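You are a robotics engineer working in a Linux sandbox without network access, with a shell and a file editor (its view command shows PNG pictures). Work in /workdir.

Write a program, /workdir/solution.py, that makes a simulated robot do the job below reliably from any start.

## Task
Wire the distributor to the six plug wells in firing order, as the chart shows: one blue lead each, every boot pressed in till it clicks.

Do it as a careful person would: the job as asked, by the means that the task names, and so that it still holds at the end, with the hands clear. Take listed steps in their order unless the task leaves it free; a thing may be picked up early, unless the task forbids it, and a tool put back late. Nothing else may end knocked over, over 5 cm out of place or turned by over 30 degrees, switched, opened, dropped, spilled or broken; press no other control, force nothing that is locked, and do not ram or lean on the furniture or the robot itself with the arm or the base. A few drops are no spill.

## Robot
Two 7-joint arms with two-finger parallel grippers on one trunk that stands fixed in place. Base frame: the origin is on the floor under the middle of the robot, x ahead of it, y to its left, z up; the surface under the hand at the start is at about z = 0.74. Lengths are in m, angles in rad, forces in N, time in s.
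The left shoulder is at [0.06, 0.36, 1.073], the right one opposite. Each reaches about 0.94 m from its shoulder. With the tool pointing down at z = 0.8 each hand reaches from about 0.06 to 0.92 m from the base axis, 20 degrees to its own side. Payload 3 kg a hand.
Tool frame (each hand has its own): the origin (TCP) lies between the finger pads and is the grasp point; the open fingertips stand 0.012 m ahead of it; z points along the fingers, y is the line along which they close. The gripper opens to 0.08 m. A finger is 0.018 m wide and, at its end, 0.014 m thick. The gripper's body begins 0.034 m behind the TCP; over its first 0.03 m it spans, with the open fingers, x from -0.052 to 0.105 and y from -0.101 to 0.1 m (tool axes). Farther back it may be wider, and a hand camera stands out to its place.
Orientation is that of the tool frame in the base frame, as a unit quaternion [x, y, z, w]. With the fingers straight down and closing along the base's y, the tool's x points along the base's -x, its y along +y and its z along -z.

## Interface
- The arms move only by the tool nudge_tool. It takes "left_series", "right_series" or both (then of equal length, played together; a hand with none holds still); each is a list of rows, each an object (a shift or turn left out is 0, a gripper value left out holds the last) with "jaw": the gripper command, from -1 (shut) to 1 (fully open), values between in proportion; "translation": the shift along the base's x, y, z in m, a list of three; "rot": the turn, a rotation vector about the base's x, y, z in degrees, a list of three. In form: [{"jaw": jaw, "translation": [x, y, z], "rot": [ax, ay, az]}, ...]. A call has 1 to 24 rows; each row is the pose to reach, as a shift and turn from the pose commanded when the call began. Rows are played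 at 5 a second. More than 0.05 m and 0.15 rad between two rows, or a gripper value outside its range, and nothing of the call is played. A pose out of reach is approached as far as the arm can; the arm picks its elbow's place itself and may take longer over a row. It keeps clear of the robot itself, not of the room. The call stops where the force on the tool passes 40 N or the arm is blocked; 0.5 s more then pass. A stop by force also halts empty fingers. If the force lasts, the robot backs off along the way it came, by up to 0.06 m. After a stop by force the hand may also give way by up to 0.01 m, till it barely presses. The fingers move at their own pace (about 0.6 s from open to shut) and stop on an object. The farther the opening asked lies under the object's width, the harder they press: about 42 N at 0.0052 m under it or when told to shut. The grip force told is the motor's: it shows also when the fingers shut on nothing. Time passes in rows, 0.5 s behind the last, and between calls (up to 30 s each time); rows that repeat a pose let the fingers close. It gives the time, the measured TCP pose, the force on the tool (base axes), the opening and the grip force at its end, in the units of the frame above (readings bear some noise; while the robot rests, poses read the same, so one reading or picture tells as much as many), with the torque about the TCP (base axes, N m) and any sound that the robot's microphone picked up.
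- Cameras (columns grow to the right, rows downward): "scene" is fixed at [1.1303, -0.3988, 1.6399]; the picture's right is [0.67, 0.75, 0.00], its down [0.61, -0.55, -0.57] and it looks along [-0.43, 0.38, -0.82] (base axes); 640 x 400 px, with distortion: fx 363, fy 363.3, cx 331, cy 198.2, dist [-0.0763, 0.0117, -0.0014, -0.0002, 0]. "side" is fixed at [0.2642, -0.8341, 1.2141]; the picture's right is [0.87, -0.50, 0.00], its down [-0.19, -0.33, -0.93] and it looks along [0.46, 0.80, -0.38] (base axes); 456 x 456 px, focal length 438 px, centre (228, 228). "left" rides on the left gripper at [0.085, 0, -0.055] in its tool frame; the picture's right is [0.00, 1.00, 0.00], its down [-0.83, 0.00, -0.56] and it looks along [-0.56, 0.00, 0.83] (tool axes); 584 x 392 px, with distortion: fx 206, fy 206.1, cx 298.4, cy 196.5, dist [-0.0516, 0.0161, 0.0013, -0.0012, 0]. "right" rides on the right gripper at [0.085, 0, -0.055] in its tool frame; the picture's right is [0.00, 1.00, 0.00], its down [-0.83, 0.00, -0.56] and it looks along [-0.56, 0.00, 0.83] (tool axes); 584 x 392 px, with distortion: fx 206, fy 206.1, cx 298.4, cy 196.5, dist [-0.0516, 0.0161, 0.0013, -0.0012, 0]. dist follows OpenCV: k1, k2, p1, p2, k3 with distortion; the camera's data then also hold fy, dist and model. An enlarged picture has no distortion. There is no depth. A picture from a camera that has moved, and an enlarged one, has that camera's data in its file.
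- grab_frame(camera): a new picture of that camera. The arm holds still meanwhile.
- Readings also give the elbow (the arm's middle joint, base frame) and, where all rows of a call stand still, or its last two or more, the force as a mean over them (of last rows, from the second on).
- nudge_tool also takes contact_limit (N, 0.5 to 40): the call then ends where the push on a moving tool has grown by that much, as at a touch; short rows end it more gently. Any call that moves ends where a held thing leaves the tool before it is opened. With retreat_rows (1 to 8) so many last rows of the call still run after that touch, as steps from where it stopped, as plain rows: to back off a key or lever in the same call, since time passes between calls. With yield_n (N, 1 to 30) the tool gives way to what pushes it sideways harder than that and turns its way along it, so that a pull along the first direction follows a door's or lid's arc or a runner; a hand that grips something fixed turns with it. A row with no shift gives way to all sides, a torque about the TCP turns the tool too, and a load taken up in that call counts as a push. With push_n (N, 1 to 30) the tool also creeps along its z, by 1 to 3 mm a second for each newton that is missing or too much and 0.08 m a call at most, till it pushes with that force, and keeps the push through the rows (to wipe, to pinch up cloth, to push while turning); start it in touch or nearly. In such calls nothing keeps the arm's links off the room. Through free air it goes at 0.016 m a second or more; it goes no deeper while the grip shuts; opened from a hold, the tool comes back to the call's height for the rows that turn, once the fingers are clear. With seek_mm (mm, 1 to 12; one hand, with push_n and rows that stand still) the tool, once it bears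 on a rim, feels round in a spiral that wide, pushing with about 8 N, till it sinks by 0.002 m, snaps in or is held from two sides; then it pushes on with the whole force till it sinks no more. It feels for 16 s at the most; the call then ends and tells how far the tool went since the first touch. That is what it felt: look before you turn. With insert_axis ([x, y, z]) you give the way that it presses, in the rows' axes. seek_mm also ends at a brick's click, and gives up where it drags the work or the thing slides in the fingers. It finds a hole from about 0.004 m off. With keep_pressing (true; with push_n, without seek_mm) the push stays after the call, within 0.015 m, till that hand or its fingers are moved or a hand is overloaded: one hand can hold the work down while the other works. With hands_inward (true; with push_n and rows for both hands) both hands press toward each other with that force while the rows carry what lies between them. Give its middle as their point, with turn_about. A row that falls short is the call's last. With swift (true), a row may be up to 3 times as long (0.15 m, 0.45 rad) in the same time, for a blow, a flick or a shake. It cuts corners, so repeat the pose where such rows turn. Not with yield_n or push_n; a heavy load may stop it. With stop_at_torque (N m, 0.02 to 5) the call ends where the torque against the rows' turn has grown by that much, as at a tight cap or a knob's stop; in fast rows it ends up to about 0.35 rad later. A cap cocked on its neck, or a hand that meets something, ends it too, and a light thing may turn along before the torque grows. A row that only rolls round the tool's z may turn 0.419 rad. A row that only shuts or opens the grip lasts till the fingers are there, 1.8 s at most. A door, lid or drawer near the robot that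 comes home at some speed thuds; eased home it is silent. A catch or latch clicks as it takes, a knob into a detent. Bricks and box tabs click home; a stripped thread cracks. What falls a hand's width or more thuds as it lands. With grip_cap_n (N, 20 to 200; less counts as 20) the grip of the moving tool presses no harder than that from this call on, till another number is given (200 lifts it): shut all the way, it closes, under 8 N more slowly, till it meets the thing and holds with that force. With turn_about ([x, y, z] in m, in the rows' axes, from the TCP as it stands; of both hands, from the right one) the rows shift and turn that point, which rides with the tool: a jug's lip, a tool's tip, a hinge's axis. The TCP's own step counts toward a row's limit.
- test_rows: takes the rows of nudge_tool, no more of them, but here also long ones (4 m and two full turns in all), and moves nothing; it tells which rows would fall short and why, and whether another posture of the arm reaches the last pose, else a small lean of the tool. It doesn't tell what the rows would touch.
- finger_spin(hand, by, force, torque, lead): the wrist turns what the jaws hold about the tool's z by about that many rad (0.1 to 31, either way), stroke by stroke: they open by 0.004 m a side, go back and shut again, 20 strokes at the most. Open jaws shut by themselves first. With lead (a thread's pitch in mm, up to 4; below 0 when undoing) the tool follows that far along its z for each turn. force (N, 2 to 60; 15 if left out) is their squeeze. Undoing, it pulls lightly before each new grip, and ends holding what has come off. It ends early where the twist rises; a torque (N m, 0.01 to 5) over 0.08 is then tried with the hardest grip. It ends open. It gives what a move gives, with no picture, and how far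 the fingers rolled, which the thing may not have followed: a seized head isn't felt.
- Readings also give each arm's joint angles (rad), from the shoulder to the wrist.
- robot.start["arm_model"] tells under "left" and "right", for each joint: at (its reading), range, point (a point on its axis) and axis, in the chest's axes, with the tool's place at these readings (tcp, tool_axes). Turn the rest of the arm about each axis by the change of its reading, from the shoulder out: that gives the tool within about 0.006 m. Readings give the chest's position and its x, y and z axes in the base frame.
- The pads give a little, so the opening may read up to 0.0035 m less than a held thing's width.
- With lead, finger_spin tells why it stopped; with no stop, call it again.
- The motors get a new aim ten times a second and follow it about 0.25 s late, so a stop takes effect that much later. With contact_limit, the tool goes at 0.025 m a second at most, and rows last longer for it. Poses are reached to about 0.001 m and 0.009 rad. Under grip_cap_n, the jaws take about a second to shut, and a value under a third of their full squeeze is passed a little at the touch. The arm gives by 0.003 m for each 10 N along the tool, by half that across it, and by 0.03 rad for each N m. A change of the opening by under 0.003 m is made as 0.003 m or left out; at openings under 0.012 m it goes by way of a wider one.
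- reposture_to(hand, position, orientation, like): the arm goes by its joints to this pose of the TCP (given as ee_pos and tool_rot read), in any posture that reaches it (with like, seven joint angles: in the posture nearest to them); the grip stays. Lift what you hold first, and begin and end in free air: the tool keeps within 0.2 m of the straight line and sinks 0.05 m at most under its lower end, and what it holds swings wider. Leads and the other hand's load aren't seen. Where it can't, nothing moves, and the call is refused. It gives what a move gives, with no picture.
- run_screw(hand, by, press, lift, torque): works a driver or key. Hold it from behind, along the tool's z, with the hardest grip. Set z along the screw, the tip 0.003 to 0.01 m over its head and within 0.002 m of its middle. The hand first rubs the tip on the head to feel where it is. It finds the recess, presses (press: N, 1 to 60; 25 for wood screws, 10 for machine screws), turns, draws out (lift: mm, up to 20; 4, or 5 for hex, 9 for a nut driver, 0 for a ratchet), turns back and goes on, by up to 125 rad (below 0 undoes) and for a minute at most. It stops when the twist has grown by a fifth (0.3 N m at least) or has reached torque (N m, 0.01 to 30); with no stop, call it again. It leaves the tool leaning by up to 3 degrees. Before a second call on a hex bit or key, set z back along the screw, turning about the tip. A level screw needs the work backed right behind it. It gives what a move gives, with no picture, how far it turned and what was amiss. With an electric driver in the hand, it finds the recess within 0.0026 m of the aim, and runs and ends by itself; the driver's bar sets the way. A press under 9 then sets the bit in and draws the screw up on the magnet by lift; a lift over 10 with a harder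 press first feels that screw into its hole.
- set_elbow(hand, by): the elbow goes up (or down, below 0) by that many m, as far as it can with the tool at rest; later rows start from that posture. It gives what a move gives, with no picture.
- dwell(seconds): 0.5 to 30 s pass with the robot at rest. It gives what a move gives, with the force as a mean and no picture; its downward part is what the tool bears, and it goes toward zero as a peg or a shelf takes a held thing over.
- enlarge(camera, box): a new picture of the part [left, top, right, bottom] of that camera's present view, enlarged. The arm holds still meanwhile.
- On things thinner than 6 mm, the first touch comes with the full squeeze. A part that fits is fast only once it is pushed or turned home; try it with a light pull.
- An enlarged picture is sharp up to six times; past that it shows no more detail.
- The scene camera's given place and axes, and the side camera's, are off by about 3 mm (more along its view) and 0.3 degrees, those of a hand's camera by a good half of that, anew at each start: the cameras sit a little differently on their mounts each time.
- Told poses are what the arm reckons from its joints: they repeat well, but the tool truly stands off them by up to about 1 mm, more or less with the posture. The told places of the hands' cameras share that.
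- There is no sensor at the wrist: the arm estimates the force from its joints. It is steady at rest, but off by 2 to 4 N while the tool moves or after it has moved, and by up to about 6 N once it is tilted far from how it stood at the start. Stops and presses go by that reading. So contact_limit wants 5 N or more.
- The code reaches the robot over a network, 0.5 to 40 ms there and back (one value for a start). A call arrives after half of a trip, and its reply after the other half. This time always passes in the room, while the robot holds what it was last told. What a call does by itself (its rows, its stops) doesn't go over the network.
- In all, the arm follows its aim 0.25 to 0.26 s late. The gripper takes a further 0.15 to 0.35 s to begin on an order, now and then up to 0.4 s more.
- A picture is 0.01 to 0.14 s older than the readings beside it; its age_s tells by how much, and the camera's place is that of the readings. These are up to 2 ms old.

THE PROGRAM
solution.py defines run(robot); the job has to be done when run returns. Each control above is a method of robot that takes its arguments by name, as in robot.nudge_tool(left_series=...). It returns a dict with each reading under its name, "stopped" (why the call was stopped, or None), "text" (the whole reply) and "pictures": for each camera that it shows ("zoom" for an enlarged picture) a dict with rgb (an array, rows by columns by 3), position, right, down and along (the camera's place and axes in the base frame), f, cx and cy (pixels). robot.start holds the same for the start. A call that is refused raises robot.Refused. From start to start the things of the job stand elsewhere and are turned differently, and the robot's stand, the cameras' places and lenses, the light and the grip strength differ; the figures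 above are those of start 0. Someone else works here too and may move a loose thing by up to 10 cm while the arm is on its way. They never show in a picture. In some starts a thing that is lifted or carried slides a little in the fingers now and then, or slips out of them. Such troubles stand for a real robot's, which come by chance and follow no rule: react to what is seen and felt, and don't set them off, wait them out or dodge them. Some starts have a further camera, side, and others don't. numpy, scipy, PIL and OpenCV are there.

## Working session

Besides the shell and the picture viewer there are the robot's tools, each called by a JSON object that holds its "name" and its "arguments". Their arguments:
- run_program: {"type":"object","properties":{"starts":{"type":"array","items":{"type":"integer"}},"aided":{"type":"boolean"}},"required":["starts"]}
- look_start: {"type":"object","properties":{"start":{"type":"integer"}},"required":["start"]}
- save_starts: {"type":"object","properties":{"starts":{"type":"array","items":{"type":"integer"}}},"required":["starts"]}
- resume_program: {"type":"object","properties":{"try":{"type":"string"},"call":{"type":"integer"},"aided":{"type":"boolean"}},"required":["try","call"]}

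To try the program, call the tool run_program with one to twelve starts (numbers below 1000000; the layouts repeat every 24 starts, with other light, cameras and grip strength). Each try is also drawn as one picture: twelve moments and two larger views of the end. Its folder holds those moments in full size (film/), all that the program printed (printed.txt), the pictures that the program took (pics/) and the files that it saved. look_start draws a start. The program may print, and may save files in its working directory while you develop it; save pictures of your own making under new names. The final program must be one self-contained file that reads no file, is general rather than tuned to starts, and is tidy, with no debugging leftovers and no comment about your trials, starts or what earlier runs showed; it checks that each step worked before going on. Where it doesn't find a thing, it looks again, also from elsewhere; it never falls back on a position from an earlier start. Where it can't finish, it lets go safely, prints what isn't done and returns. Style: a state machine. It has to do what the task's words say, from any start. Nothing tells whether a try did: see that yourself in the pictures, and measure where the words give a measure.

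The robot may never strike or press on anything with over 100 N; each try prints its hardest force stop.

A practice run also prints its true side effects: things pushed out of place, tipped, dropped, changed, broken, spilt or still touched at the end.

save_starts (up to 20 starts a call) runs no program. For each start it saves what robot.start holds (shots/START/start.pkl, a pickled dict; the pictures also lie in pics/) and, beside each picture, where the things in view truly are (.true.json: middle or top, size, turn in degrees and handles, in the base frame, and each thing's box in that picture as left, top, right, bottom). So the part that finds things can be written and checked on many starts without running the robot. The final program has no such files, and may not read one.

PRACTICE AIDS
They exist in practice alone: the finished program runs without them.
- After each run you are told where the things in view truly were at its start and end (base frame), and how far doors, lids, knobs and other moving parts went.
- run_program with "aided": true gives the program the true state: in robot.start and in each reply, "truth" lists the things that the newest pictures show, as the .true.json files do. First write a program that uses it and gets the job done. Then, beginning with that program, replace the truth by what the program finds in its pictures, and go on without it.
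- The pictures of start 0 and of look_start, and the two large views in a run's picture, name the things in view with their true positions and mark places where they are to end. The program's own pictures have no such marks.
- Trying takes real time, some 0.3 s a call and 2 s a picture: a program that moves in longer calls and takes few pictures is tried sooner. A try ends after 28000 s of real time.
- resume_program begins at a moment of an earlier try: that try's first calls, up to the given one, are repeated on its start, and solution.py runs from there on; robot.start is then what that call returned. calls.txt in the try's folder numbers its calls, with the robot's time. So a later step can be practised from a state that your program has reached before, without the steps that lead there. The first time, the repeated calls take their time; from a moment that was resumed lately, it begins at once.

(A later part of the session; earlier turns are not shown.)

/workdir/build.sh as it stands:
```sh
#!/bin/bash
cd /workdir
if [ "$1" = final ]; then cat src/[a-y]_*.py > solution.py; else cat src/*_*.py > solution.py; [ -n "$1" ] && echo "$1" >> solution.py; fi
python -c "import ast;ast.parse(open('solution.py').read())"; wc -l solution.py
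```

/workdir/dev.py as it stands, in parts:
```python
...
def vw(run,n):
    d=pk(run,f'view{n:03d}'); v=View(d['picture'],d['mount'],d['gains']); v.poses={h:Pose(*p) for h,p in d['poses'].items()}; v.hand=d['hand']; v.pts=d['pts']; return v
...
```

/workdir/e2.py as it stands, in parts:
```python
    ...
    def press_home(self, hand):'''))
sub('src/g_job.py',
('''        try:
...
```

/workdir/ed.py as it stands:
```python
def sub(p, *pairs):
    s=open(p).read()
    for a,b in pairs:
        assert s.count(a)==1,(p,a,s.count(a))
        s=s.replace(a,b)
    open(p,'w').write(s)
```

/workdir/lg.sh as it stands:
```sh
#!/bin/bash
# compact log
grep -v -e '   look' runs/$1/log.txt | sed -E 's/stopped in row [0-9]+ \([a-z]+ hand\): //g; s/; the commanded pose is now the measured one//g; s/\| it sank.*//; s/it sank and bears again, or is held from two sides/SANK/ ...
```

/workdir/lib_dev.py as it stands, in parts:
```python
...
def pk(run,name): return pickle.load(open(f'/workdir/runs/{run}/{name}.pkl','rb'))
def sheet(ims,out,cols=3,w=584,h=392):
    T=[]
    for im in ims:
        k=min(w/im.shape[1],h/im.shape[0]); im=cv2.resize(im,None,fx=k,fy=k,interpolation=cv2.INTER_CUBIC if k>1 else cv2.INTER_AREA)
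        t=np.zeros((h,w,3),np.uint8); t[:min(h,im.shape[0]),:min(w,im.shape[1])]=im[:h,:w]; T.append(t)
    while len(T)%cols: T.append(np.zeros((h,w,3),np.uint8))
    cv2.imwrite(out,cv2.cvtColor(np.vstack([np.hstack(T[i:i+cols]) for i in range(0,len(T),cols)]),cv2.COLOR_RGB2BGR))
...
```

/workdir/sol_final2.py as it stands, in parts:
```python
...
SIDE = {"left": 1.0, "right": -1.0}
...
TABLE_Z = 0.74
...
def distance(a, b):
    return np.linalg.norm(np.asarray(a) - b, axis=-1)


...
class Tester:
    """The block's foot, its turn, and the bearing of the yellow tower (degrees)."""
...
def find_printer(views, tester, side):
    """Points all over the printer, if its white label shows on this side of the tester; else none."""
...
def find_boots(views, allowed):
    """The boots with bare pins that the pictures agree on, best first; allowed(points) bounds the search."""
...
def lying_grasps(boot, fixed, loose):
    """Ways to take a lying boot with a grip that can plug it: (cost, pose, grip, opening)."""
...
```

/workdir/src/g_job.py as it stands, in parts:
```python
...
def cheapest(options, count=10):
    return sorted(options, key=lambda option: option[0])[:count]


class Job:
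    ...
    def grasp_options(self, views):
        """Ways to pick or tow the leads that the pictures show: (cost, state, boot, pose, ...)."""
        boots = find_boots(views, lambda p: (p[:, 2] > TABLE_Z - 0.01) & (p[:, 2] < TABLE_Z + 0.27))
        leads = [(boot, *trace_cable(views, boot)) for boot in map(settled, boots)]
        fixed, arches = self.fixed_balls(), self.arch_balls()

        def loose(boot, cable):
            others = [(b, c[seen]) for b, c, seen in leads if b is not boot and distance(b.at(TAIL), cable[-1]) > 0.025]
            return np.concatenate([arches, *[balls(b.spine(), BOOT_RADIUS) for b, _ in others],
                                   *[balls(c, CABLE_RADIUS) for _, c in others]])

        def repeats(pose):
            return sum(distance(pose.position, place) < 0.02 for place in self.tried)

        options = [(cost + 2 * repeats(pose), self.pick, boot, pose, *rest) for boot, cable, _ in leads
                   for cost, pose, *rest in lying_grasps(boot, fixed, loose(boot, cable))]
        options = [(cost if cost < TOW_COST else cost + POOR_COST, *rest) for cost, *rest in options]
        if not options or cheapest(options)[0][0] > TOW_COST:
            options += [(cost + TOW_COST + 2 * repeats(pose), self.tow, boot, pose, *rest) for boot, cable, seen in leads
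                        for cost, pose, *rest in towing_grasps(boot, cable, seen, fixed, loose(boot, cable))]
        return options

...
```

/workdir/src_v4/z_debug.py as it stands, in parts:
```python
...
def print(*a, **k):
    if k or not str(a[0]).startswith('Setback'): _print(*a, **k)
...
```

View /workdir/v/fl.png

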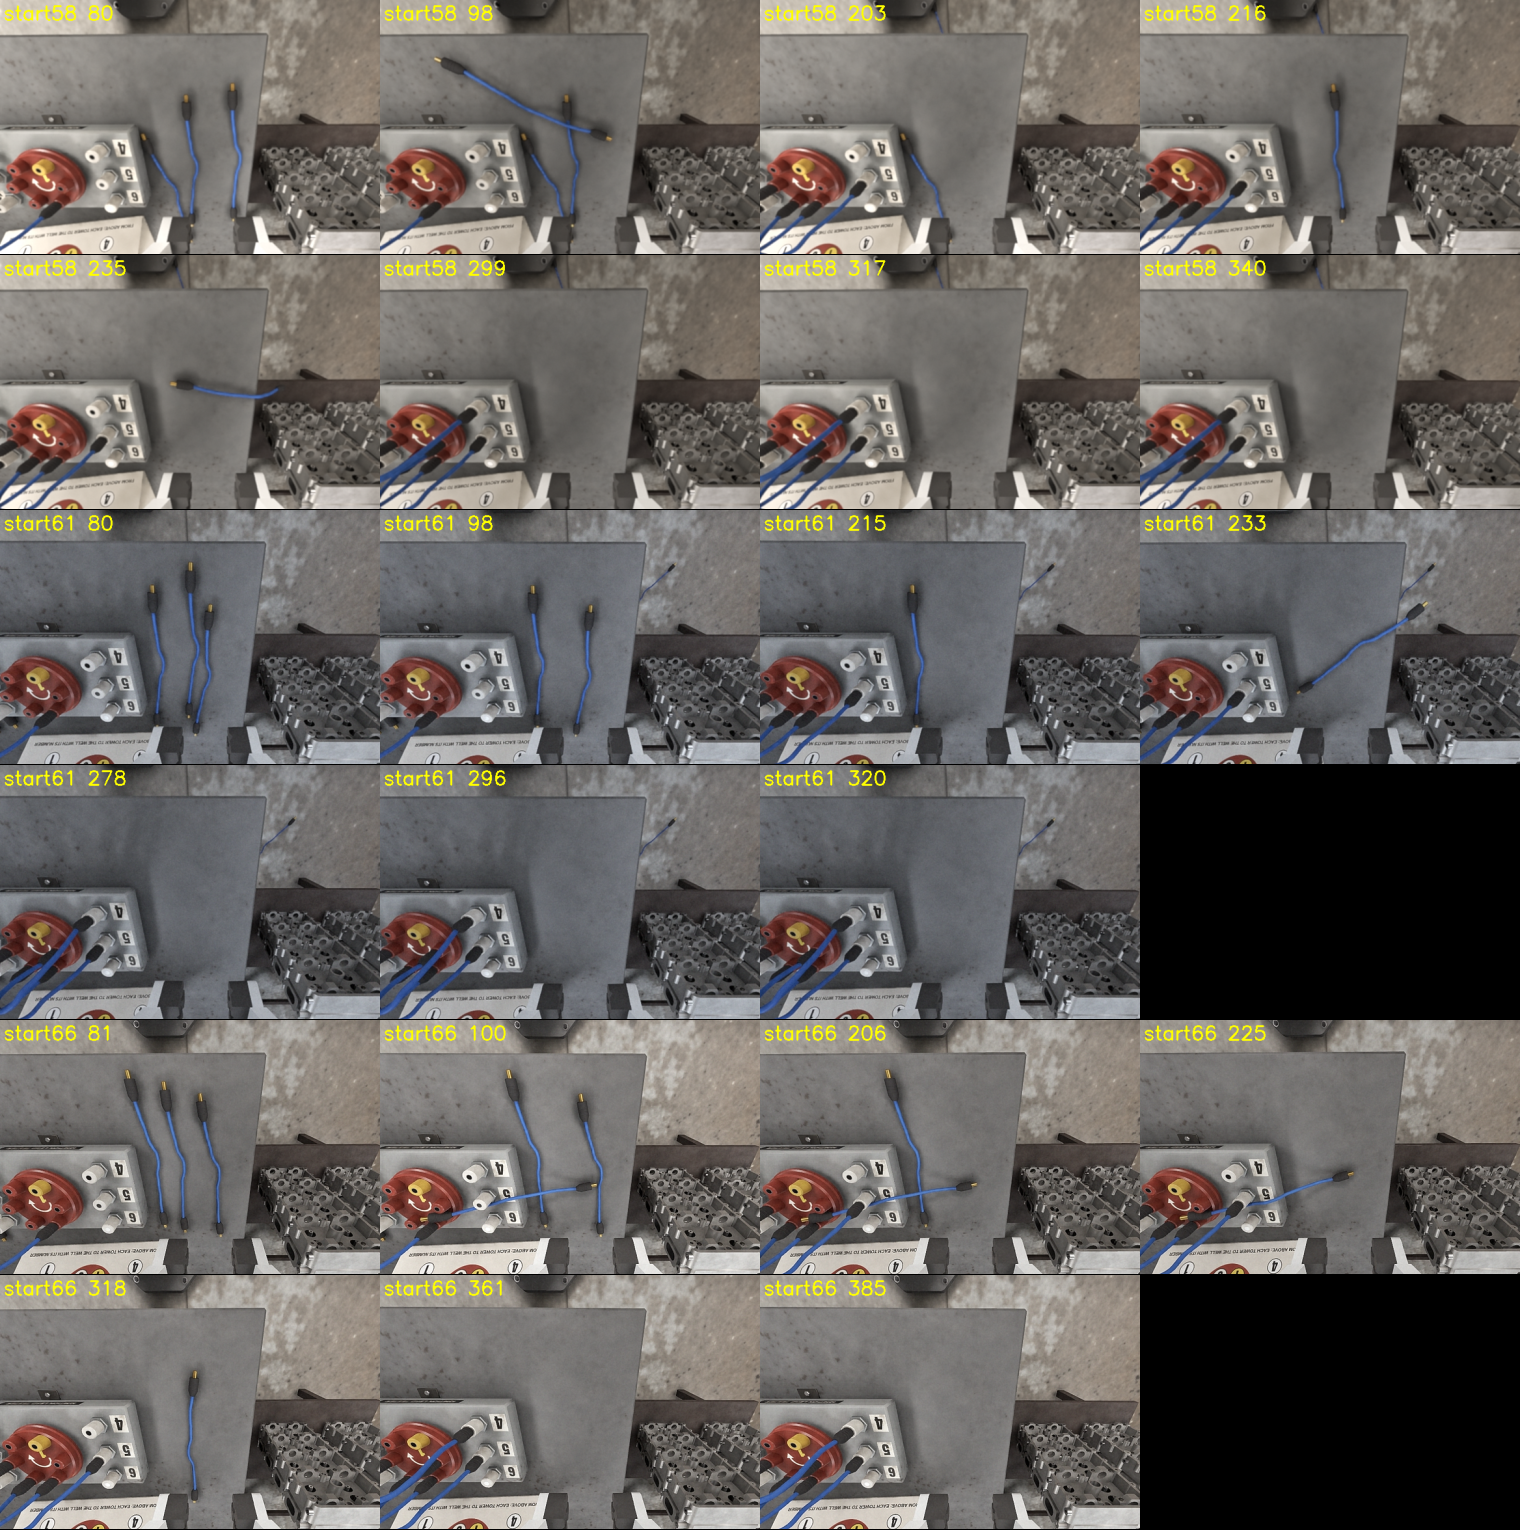

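```bash
cd /workdir && ./lg.sh 032_start58 200 | awk '/== find_lead lead 5/{c++} c==2' | head -22; ./lg.sh 032_start66 200 | awk '/FORCED heading -98/{c++} c==1' | head -60 | grep -v "^   boot"; cat > t37.py <<'E'
from dev import *
ims=[]
for f in sorted(glob.glob('runs/032_start58/view*.pkl')):
    n=int(f[-7:-4])
    if 98<=n<=122:
        im=vw('032_start58',n).picture['rgb'].copy(); im=cv2.resize(im,(380,int(380*im.shape[0]/im.shape[1]))); cv2.putText(im,str(n),(5,30),0,1,(255,255,0),2); ims.append(im)
sheet(ims[:8],'v/fl.png',cols=4,w=380,h=280)
E
python3 t37.py
```

```text
== find_lead lead 5 call 96 t 161
   boot [0.4297 0.0591 0.7481] [-0.43 -0.9  -0.05] 0.70
   boot [0.5039 0.2619 0.7474] [-1.    0.01  0.03] 0.67
   boot [0.5604 0.3298 0.7494] [ 0.36  0.93 -0.06] 0.67
   boot [0.5803 0.1691 0.7496] [-0.96 -0.28  0.06] 0.49
== pick lead 5 call 101 t 164
   plan left [0.5039 0.2619 0.749 ] [-1.    0.01  0.  ] 0.67 tcp [0.5104 0.2618 0.757 ] z [-0.67  0.01 -0.74] x [-0.74  0.01  0.67] 0.036
   lying [0.5026 0.2623 0.749 ] [-1.    0.01  0.  ] 0.87 moved [-0.0013  0.0004 -0.    ]
   grip 106 left 0 -> 0.0175 43.9 F [-0.4, 0.4, 0.6]
== present lead 5 call 107 t 178
== catch lead 5 call 108 t 181
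   boot [ 0.5208 -0.1042  1.0024] [ 0.11 -0.39 -0.91] 0.95
   boot [0.4213 0.0352 0.9286] [-0.16 -0.08 -0.98] 0.92
   grip 117 right 0 -> 0.0177 44.5 F [-0.2, 2.0, 1.5]
== plug_tower lead 5 call 117 t 196
   ! 118 ['l', 'r'] None heard: thud
   held 2 gain 0.20 [-0.0017  0.0003  0.0095] [ 0.68 -0.01  0.73] 0.85 lean 46.8 tip moved [-0.001  -0.     -0.0001]
   held 2 gain 0.50 [0.0009 0.0006 0.0116] [0.77 0.01 0.63] 0.90 lean 39.2 tip moved [0.0022 0.0008 0.0004]
   held 1 gain 0.11 [-0.0021  0.0008  0.0097] [ 0.68 -0.02  0.73] 0.83 lean 47.0 tip moved [-0.0005  0.0003  0.0002]
   held 1 gain 0.12 [-0.0019  0.0009  0.0095] [ 0.68 -0.02  0.73] 0.84 lean 46.8 tip moved [-0.0001  0.0004 -0.    ]
   ! 127 ['r'] SANK went: [-0.0004, 0.0003, -0.0092] | heard: snap 
   pressed 127 True bearing 169 tip-socket [ 0.0001  0.0004 -0.0128] F [0.4, 1.4, 1.7] q [-1.806, -0.859, 2.251, 2.035, -0.367, -0.012, 1.381]
   FORCED heading -98 left
   ! 218 ['l'] None heard: thud
== recover lead 4 call 219 t 364
   grip 221 left 0.025 -> 0.025 0.0 F [2.8, -0.7, -0.5]
== find_lead lead 4 call 223 t 373
== pick lead 4 call 228 t 376
   plan left [0.6077 0.1976 0.749 ] [-0.32  0.95  0.  ] 0.67 tcp [0.6098 0.1914 0.757 ] z [-0.16  0.47 -0.87] x [-0.27  0.82  0.5 ] 0.036
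   lying [0.6086 0.1988 0.7492] [-0.26  0.97 -0.01] 0.86 moved [0.0009 0.0012 0.0002]
   grip 233 left 0 -> 0.0176 29.8 F [2.4, -1.7, 0.2]
== present lead 4 call 234 t 390
== catch lead 4 call 235 t 392
   grip 244 right 0 -> 0.0 23.6 F [-1.4, 0.3, 0.8]
   SETBACK 244 the fingers did not close on a boot {'left': (([0.4805, 0.1006, 1.1493]), 0.0176, [1.2, -0.3, -0.5]), 'right': (([ 0.4694, -0.1039,  1.0436]), 0.0, [-1.4, 0.3, 0.8])}
== recover lead 4 call 244 t 406
   grip 246 right 0.025 -> 0.025 0.0 F [-1.5, 0.3, 0.7]
== present lead 4 call 248 t 414
== catch lead 4 call 249 t 416
   grip 258 right 0 -> 0.0172 30.3 F [0.1, 1.1, 0.1]
== plug_tower lead 4 call 258 t 430
   held 2 gain 0.73 [-0.0042  0.0011  0.0168] [0.69 0.02 0.72] 0.78 lean 46.1 tip moved [-0.0051  0.0015  0.0082]
   grip 263 right 0.025 -> 0.0252 0.0 F [-0.3, -0.1, 0.2]
   SETBACK 264 the right hand's grip will not do {'left': (([0.48  , 0.1014, 1.1502]), 0.0176, [1.7, 1.1, -0.6]), 'right': (([ 0.4545, -0.136 ,  1.0821]), 0.0252, [-0.3, -0.5, -1.2])}
== recover lead 4 call 264 t 439
   grip 266 right 0.0252 -> 0.0252 0.0 F [-0.5, -0.5, -0.9]
== present lead 4 call 268 t 446
== catch lead 4 call 269 t 447
   grip 278 right 0 -> 0.0158 30.1 F [-1.4, -1.3, 0.3]
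== plug_tower lead 4 call 278 t 462
   held 2 gain 0.70 [-0.0072  0.0013  0.0195] [0.68 0.03 0.73] 0.81 lean 47.2 tip moved [-0.0075  0.0019  0.0106]
   grip 283 right 0.025 -> 0.0246 0.0 F [-0.7, -0.2, 0.8]
   SETBACK 284 the right hand's grip will not do {'left': (([0.4809, 0.1004, 1.1497]), 0.0176, [2.1, -0.6, -0.2]), 'right': (([ 0.4544, -0.1349,  1.0819]), 0.0246, [0.9, 0.8, -2.1])}
== recover lead 4 call 284 t 470
   grip 286 right 0.025 -> 0.0246 0.0 F [0.8, 0.6, -2.0]
== present lead 4 call 288 t 478
== catch lead 4 call 289 t 479
   grip 298 right 0 -> 0.0176 30.3 F [-1.8, -0.5, 1.8]
== plug_tower lead 4 call 298 t 493
   held 2 gain 0.47 [-0.0002  0.0011  0.0116] [0.75 0.01 0.66] 0.85 lean 41.3 tip moved [-0.001   0.0012  0.0025]
   held 2 gain 0.36 [0.0037 0.0004 0.0076] [ 0.81 -0.01  0.58] 0.83 lean 35.6 tip moved [ 0.0008  0.0002 -0.0006]
   grip 305 right 0.025 -> 0.0244 0.1 F [-2.0, -0.4, 0.0]
   SETBACK 306 the right hand's grip will not do {'left': (([0.481 , 0.0977, 1.1481]), 0.0176, [1.5, -2.2, -1.7]), 'right': (([ 0.4538, -0.1357,  1.0825]), 0.0244, [-0.5, 0.5, -2.1])}
== recover lead 4 call 306 t 502
   grip 308 right 0.025 -> 0.0244 0.2 F [-0.6, 0.6, -2.1]
== present lead 4 call 310 t 509
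== put_down lead 4 call 310 t 509
   grip 314 left 0.025 -> 0.0246 0.1 F [3.1, -1.0, 1.0]
== find_lead lead 4 call 316 t 524
== pick lead 4 call 321 t 527
   plan left [0.5033 0.1804 0.749 ] [-0.99  0.16  0.  ] 0.80 tcp [0.5097 0.1794 0.757 ] z [-0.66  0.11 -0.74] x [-0.73  0.12  0.67] 0.036
   lying [0.5032 0.1819 0.7491] [-0.99  0.16  0.  ] 0.93 moved [-0.0001  0.0015  0.0001]
   grip 326 left 0 -> 0.0176 29.7 F [3.7, -1.4, 1.8]
== present lead 4 call 327 t 540
== catch lead 4 call 328 t 543
```

View /workdir/v/fl.png

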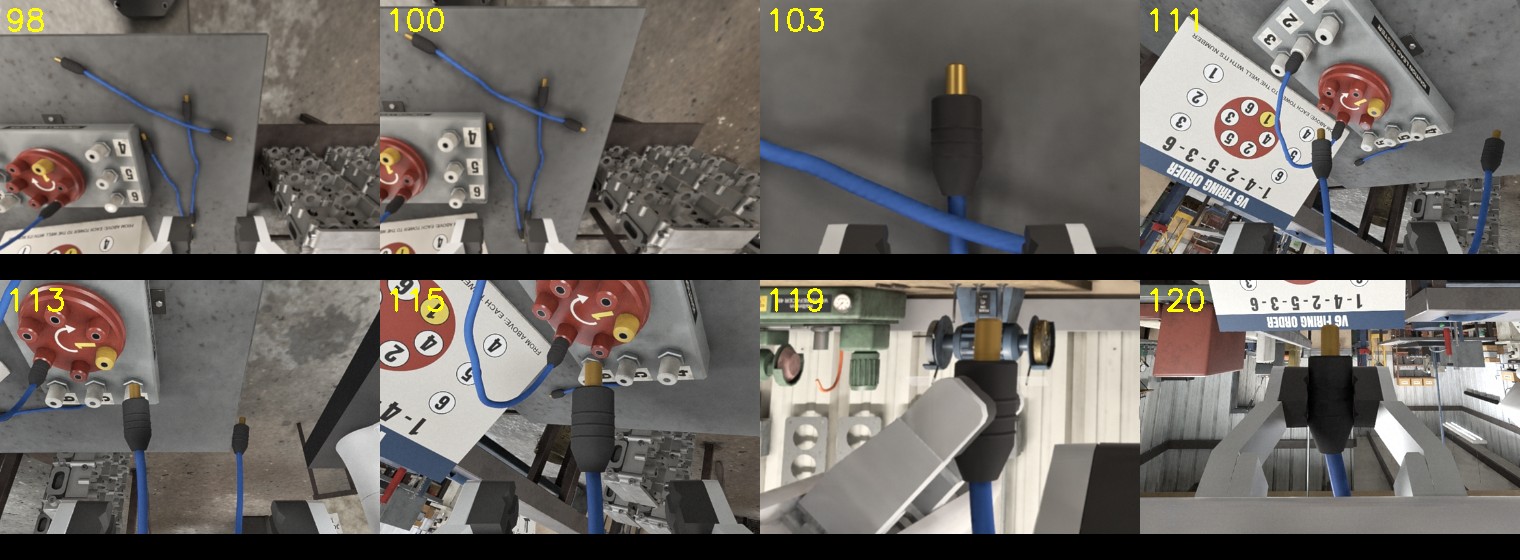

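```bash
cd /workdir && cp -r src src_v5 && python3 - <<'E'
from ed import sub
sub('src/g_job.py',
("""        options = [(cost + 2 * repeats(pose), self.pick, boot, pose, *rest) for boot, cable, _ in leads
                   for cost, pose, *rest in lying_grasps(boot, fixed, loose(boot, cable))]
""","""        def crossed(boot, cable):
            \"\"\"Another lead that lies across just behind the boot would be lifted along.\"\"\"
            return np.any(distance(loose(boot, cable)[:, None, :3], cable[:8]) < 0.01)

        options = [(cost + 2 * repeats(pose) + 3 * crossed(boot, cable), self.pick, boot, pose, *rest)
                   for boot, cable, _ in leads for cost, pose, *rest in lying_grasps(boot, fixed, loose(boot, cable))]
"""))
E
cat > t38.py <<'E'
from dev import *
import re, json
from multiprocessing import Pool
OLD={}; exec(''.join(open(f).read() for f in sorted(glob.glob('/workdir/src_v5/[a-y]_*.py'))),OLD)
import dev
def show(o): return 'none' if not o else '%s %.1f %s'%(o[0][1].__name__,o[0][0],o[0][2].centre.round(2))
def one(run):
    out=[]; n=0
    for blk in open(f'runs/{run}/log.txt').read().split('== '):
        if not blk.startswith('find_lead'): continue
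        looks=re.findall(r'look (\d+) (\w+)',blk)[:2]
        call=int(re.search(r'call (\d+)',blk).group(1)); d=pk(run,f'state{call:03d}')
        V=[vw(run,int(k)) for k,_ in looks]; res=[]; memo={}
        fb=find_boots(V, lambda p: (p[:, 2] > TABLE_Z - 0.01) & (p[:, 2] < TABLE_Z + 0.27))
        for G in (OLD,vars(dev)):
            G['find_boots']=lambda *a: fb
            j=G['Job'].__new__(G['Job']); j.tester=Tester(*d['tester']); j.chart=d['chart']; j.plugged=d['plugged']; j.tried=[]
            j.printer=find_printer(V,j.tester,SIDE[looks[0][1]]); res.append(show(cheapest(j.grasp_options(V))))
        n+=1
        if res[0]!=res[1]: out.append(f'  {run} {call} {looks[0][0]}: {res[0]} -> {res[1]}')
    return n,out
if __name__=='__main__':
    runs=[r[5:] for r in sorted(glob.glob('runs/025_*')+glob.glob('runs/032_*'))]
    R=Pool(2).map(one,runs); print(sum(n for n,_ in R),'searches'); [print(l) for _,o in R for l in o]
E
time python3 t38.py
```

```text
184 searches
  032_start52 159 161: pick 0.9 [ 0.68 -0.21  0.76] -> pick 1.1 [ 0.69 -0.5   0.83]
  032_start52 360 362: pick 1.1 [ 0.66 -0.24  0.75] -> tow 4.0 [ 0.66 -0.24  0.75]
  032_start53 243 245: pick 1.4 [0.58 0.27 0.75] -> tow 4.3 [0.51 0.19 0.75]
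  032_start53 325 327: pick 1.3 [0.63 0.3  0.75] -> tow 4.0 [0.63 0.3  0.75]
  032_start55 158 160: pick 0.8 [ 0.56 -0.5   0.75] -> pick 1.9 [ 0.65 -0.39  0.75]
  032_start55 220 222: pick 0.9 [0.55 0.25 0.75] -> pick 3.9 [0.55 0.25 0.75]
  032_start55 235 237: pick 1.8 [0.67 0.2  0.75] -> tow 4.5 [ 0.57 -0.07  0.8 ]
  032_start58 96 98: pick 0.3 [0.5  0.26 0.75] -> pick 1.6 [0.43 0.06 0.75]
  032_start58 158 160: pick 0.0 [ 0.53 -0.38  0.75] -> pick 2.9 [ 0.53 -0.14  0.79]
  032_start61 157 159: pick 0.5 [ 0.54 -0.25  0.75] -> pick 3.5 [ 0.54 -0.25  0.75]
  032_start61 170 172: pick 0.5 [ 0.54 -0.25  0.75] -> pick 3.5 [ 0.54 -0.25  0.75]
  032_start65 264 266: pick 0.5 [0.43 0.39 0.75] -> pick 3.4 [0.56 0.13 0.8 ]
  032_start66 36 38: pick 0.0 [ 0.53 -0.4   0.75] -> pick 0.8 [ 0.48 -0.34  0.75]
  032_start66 160 162: pick 0.7 [ 0.65 -0.35  0.75] -> pick 0.9 [ 0.6  -0.35  0.75]
  032_start66 223 225: pick 1.1 [0.61 0.2  0.75] -> tow 4.0 [0.61 0.2  0.75]
  032_start70 161 163: pick 0.9 [ 0.53 -0.2   0.75] -> pick 3.9 [ 0.53 -0.2   0.75]
  032_start70 222 224: pick 0.3 [0.38 0.36 0.75] -> pick 3.3 [0.38 0.36 0.75]
real	0m59.221s
user	1m42.253s
sys	0m5.936s
```

```bash
cd /workdir && python3 - <<'E'
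from ed import sub
sub('src/g_job.py',("cost + 2 * repeats(pose) + 3 * crossed(boot, cable)","cost + 2 * (repeats(pose) + crossed(boot, cable))"))
E
python3 t38.py | grep -v "\(\[.*\]\) -> pick [0-9.]* \1"; ./build.sh "RESUME=('032_start58',96)"
```

```text
184 searches
  032_start52 159 161: pick 0.9 [ 0.68 -0.21  0.76] -> pick 1.1 [ 0.69 -0.5   0.83]
  032_start55 158 160: pick 0.8 [ 0.56 -0.5   0.75] -> pick 1.9 [ 0.65 -0.39  0.75]
  032_start58 96 98: pick 0.3 [0.5  0.26 0.75] -> pick 1.6 [0.43 0.06 0.75]
  032_start66 36 38: pick 0.0 [ 0.53 -0.4   0.75] -> pick 0.8 [ 0.48 -0.34  0.75]
  032_start66 160 162: pick 0.7 [ 0.65 -0.35  0.75] -> pick 0.9 [ 0.6  -0.35  0.75]
1389 solution.py
```

{"name": "resume_program", "arguments": {"try": "032_start58", "call": 96}}

```text
start 58: the program ran to its end; ended at 614 s after 279 calls; force stops 0; side effects: none; picture: runs/033_start58/film.png
truly, at the start (base frame, m): ignition lead middle [0.551, -0.229, 0.745]; lead boot middle [0.401, -0.21, 0.749], turned -94.0 degrees; lead boot middle [0.702, -0.237, 0.749], turned -96.0 degrees; ignition lead middle [0.6, -0.298, 0.745]; lead boot middle [0.45, -0.294, 0.749], turned -89.0 degrees; lead boot middle [0.751, -0.288, 0.749], turned -89.0 degrees; ignition lead middle [0.683, -0.374, 0.745]; lead boot middle [0.532, -0.373, 0.749], turned -88.0 degrees; lead boot middle [0.833, -0.363, 0.749], turned -88.0 degrees; ignition lead middle [0.722, 0.213, 0.745]; lead boot middle [0.578, 0.17, 0.749], turned -76.0 degrees; lead boot middle [0.87, 0.245, 0.749], turned -76.0 degrees; ignition lead middle [0.652, 0.265, 0.745]; lead boot middle [0.501, 0.262, 0.749], turned -91.0 degrees; lead boot middle [0.802, 0.257, 0.749], turned -91.0 degrees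; ignition lead middle [0.631, 0.368, 0.745]
truly, at the end (base frame, m): ignition lead middle [0.659, -0.069, 0.923]; lead boot middle [0.63, -0.138, 0.842], turned 0.0 degrees; lead boot middle [0.669, 0.002, 0.854], turned 51.0 degrees; ignition lead middle [0.667, -0.101, 0.929]; lead boot middle [0.69, -0.138, 0.842], turned 30.0 degrees; lead boot middle [0.63, -0.066, 0.854], turned 25.0 degrees; ignition lead middle [0.588, -0.068, 0.924]; lead boot middle [0.57, -0.138, 0.842], turned 0.0 degrees; lead boot middle [0.59, 0.002, 0.854], turned 61.0 degrees; ignition lead middle [0.64, 0.03, 0.919]; lead boot middle [0.69, 0.097, 0.842], turned 34.0 degrees; lead boot middle [0.59, -0.043, 0.854], turned -124.0 degrees; ignition lead middle [0.605, 0.066, 0.929]; lead boot middle [0.57, 0.099, 0.842], turned -172.0 degrees; lead boot middle [0.63, 0.026, 0.854], turned 117.0 degrees; ignition lead middle [0.655, 0.029, 0.92]
All six leads are plugged in.
plugged 12 states 41 real 1183
```

```bash
cd /workdir && ./build.sh final && cp solution.py sol_final3.py && diff sol_final2.py solution.py; awk 'length>125' solution.py | wc -l; grep -n -i "debug\|pickle\|open(\|truth" solution.py; python3 -m pyflakes solution.py 2>&1 | head -3
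```

```text
1302 solution.py
793c793
< MOST_SETBACKS, MOST_REACHES = 30, 15
---
> MOST_SETBACKS, MOST_REACHES, MOST_STALLS = 30, 15, 2
832a833
>         self.stalls = 0           # how often an arm has fallen short since then
842a844
>                 self.stalls += isinstance(setback, OutOfReach)
1067,1068c1069,1074
<         options = [(cost + 2 * repeats(pose), self.pick, boot, pose, *rest) for boot, cable, _ in leads
<                    for cost, pose, *rest in lying_grasps(boot, fixed, loose(boot, cable))]
---
>         def crossed(boot, cable):
>             """Another lead that lies across just behind the boot would be lifted along."""
>             return np.any(distance(loose(boot, cable)[:, None, :3], cable[:8]) < 0.01)
> 
>         options = [(cost + 2 * (repeats(pose) + crossed(boot, cable)), self.pick, boot, pose, *rest)
>                    for boot, cable, _ in leads for cost, pose, *rest in lying_grasps(boot, fixed, loose(boot, cable))]
1126a1133
>         self.stalls = 0
1134c1141
<         if self.catches[OTHER[hand]] == len(CATCHES):
---
>         if self.catches[OTHER[hand]] == len(CATCHES) or self.stalls >= MOST_STALLS:
1137c1144,1148
<         self.rig.move({hand: [pose, pose_for(self.presented(hand), SIDE[hand] * Y, self.grips[hand])]}, step=0.03)
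---
>         goal = pose_for(self.presented(hand), SIDE[hand] * Y, self.grips[hand])
>         # The wrist has room for a wide turn only by way of its middle.
>         wide = angle_between(pose.axes[:, 1], goal.axes[:, 1]) > 120
>         via = [Pose((pose.position + goal.position) / 2, FINGERS_DOWN)] if wide else []
>         self.rig.move({hand: [pose, *via, goal]}, step=0.03)
1248a1260,1262
>         if self.grips and self.stalls > MOST_STALLS:  # an empty hand is freer to move
>             self.grips.popitem()
>             self.stalls = 0
0
python3.13: No module named pyflakes
```

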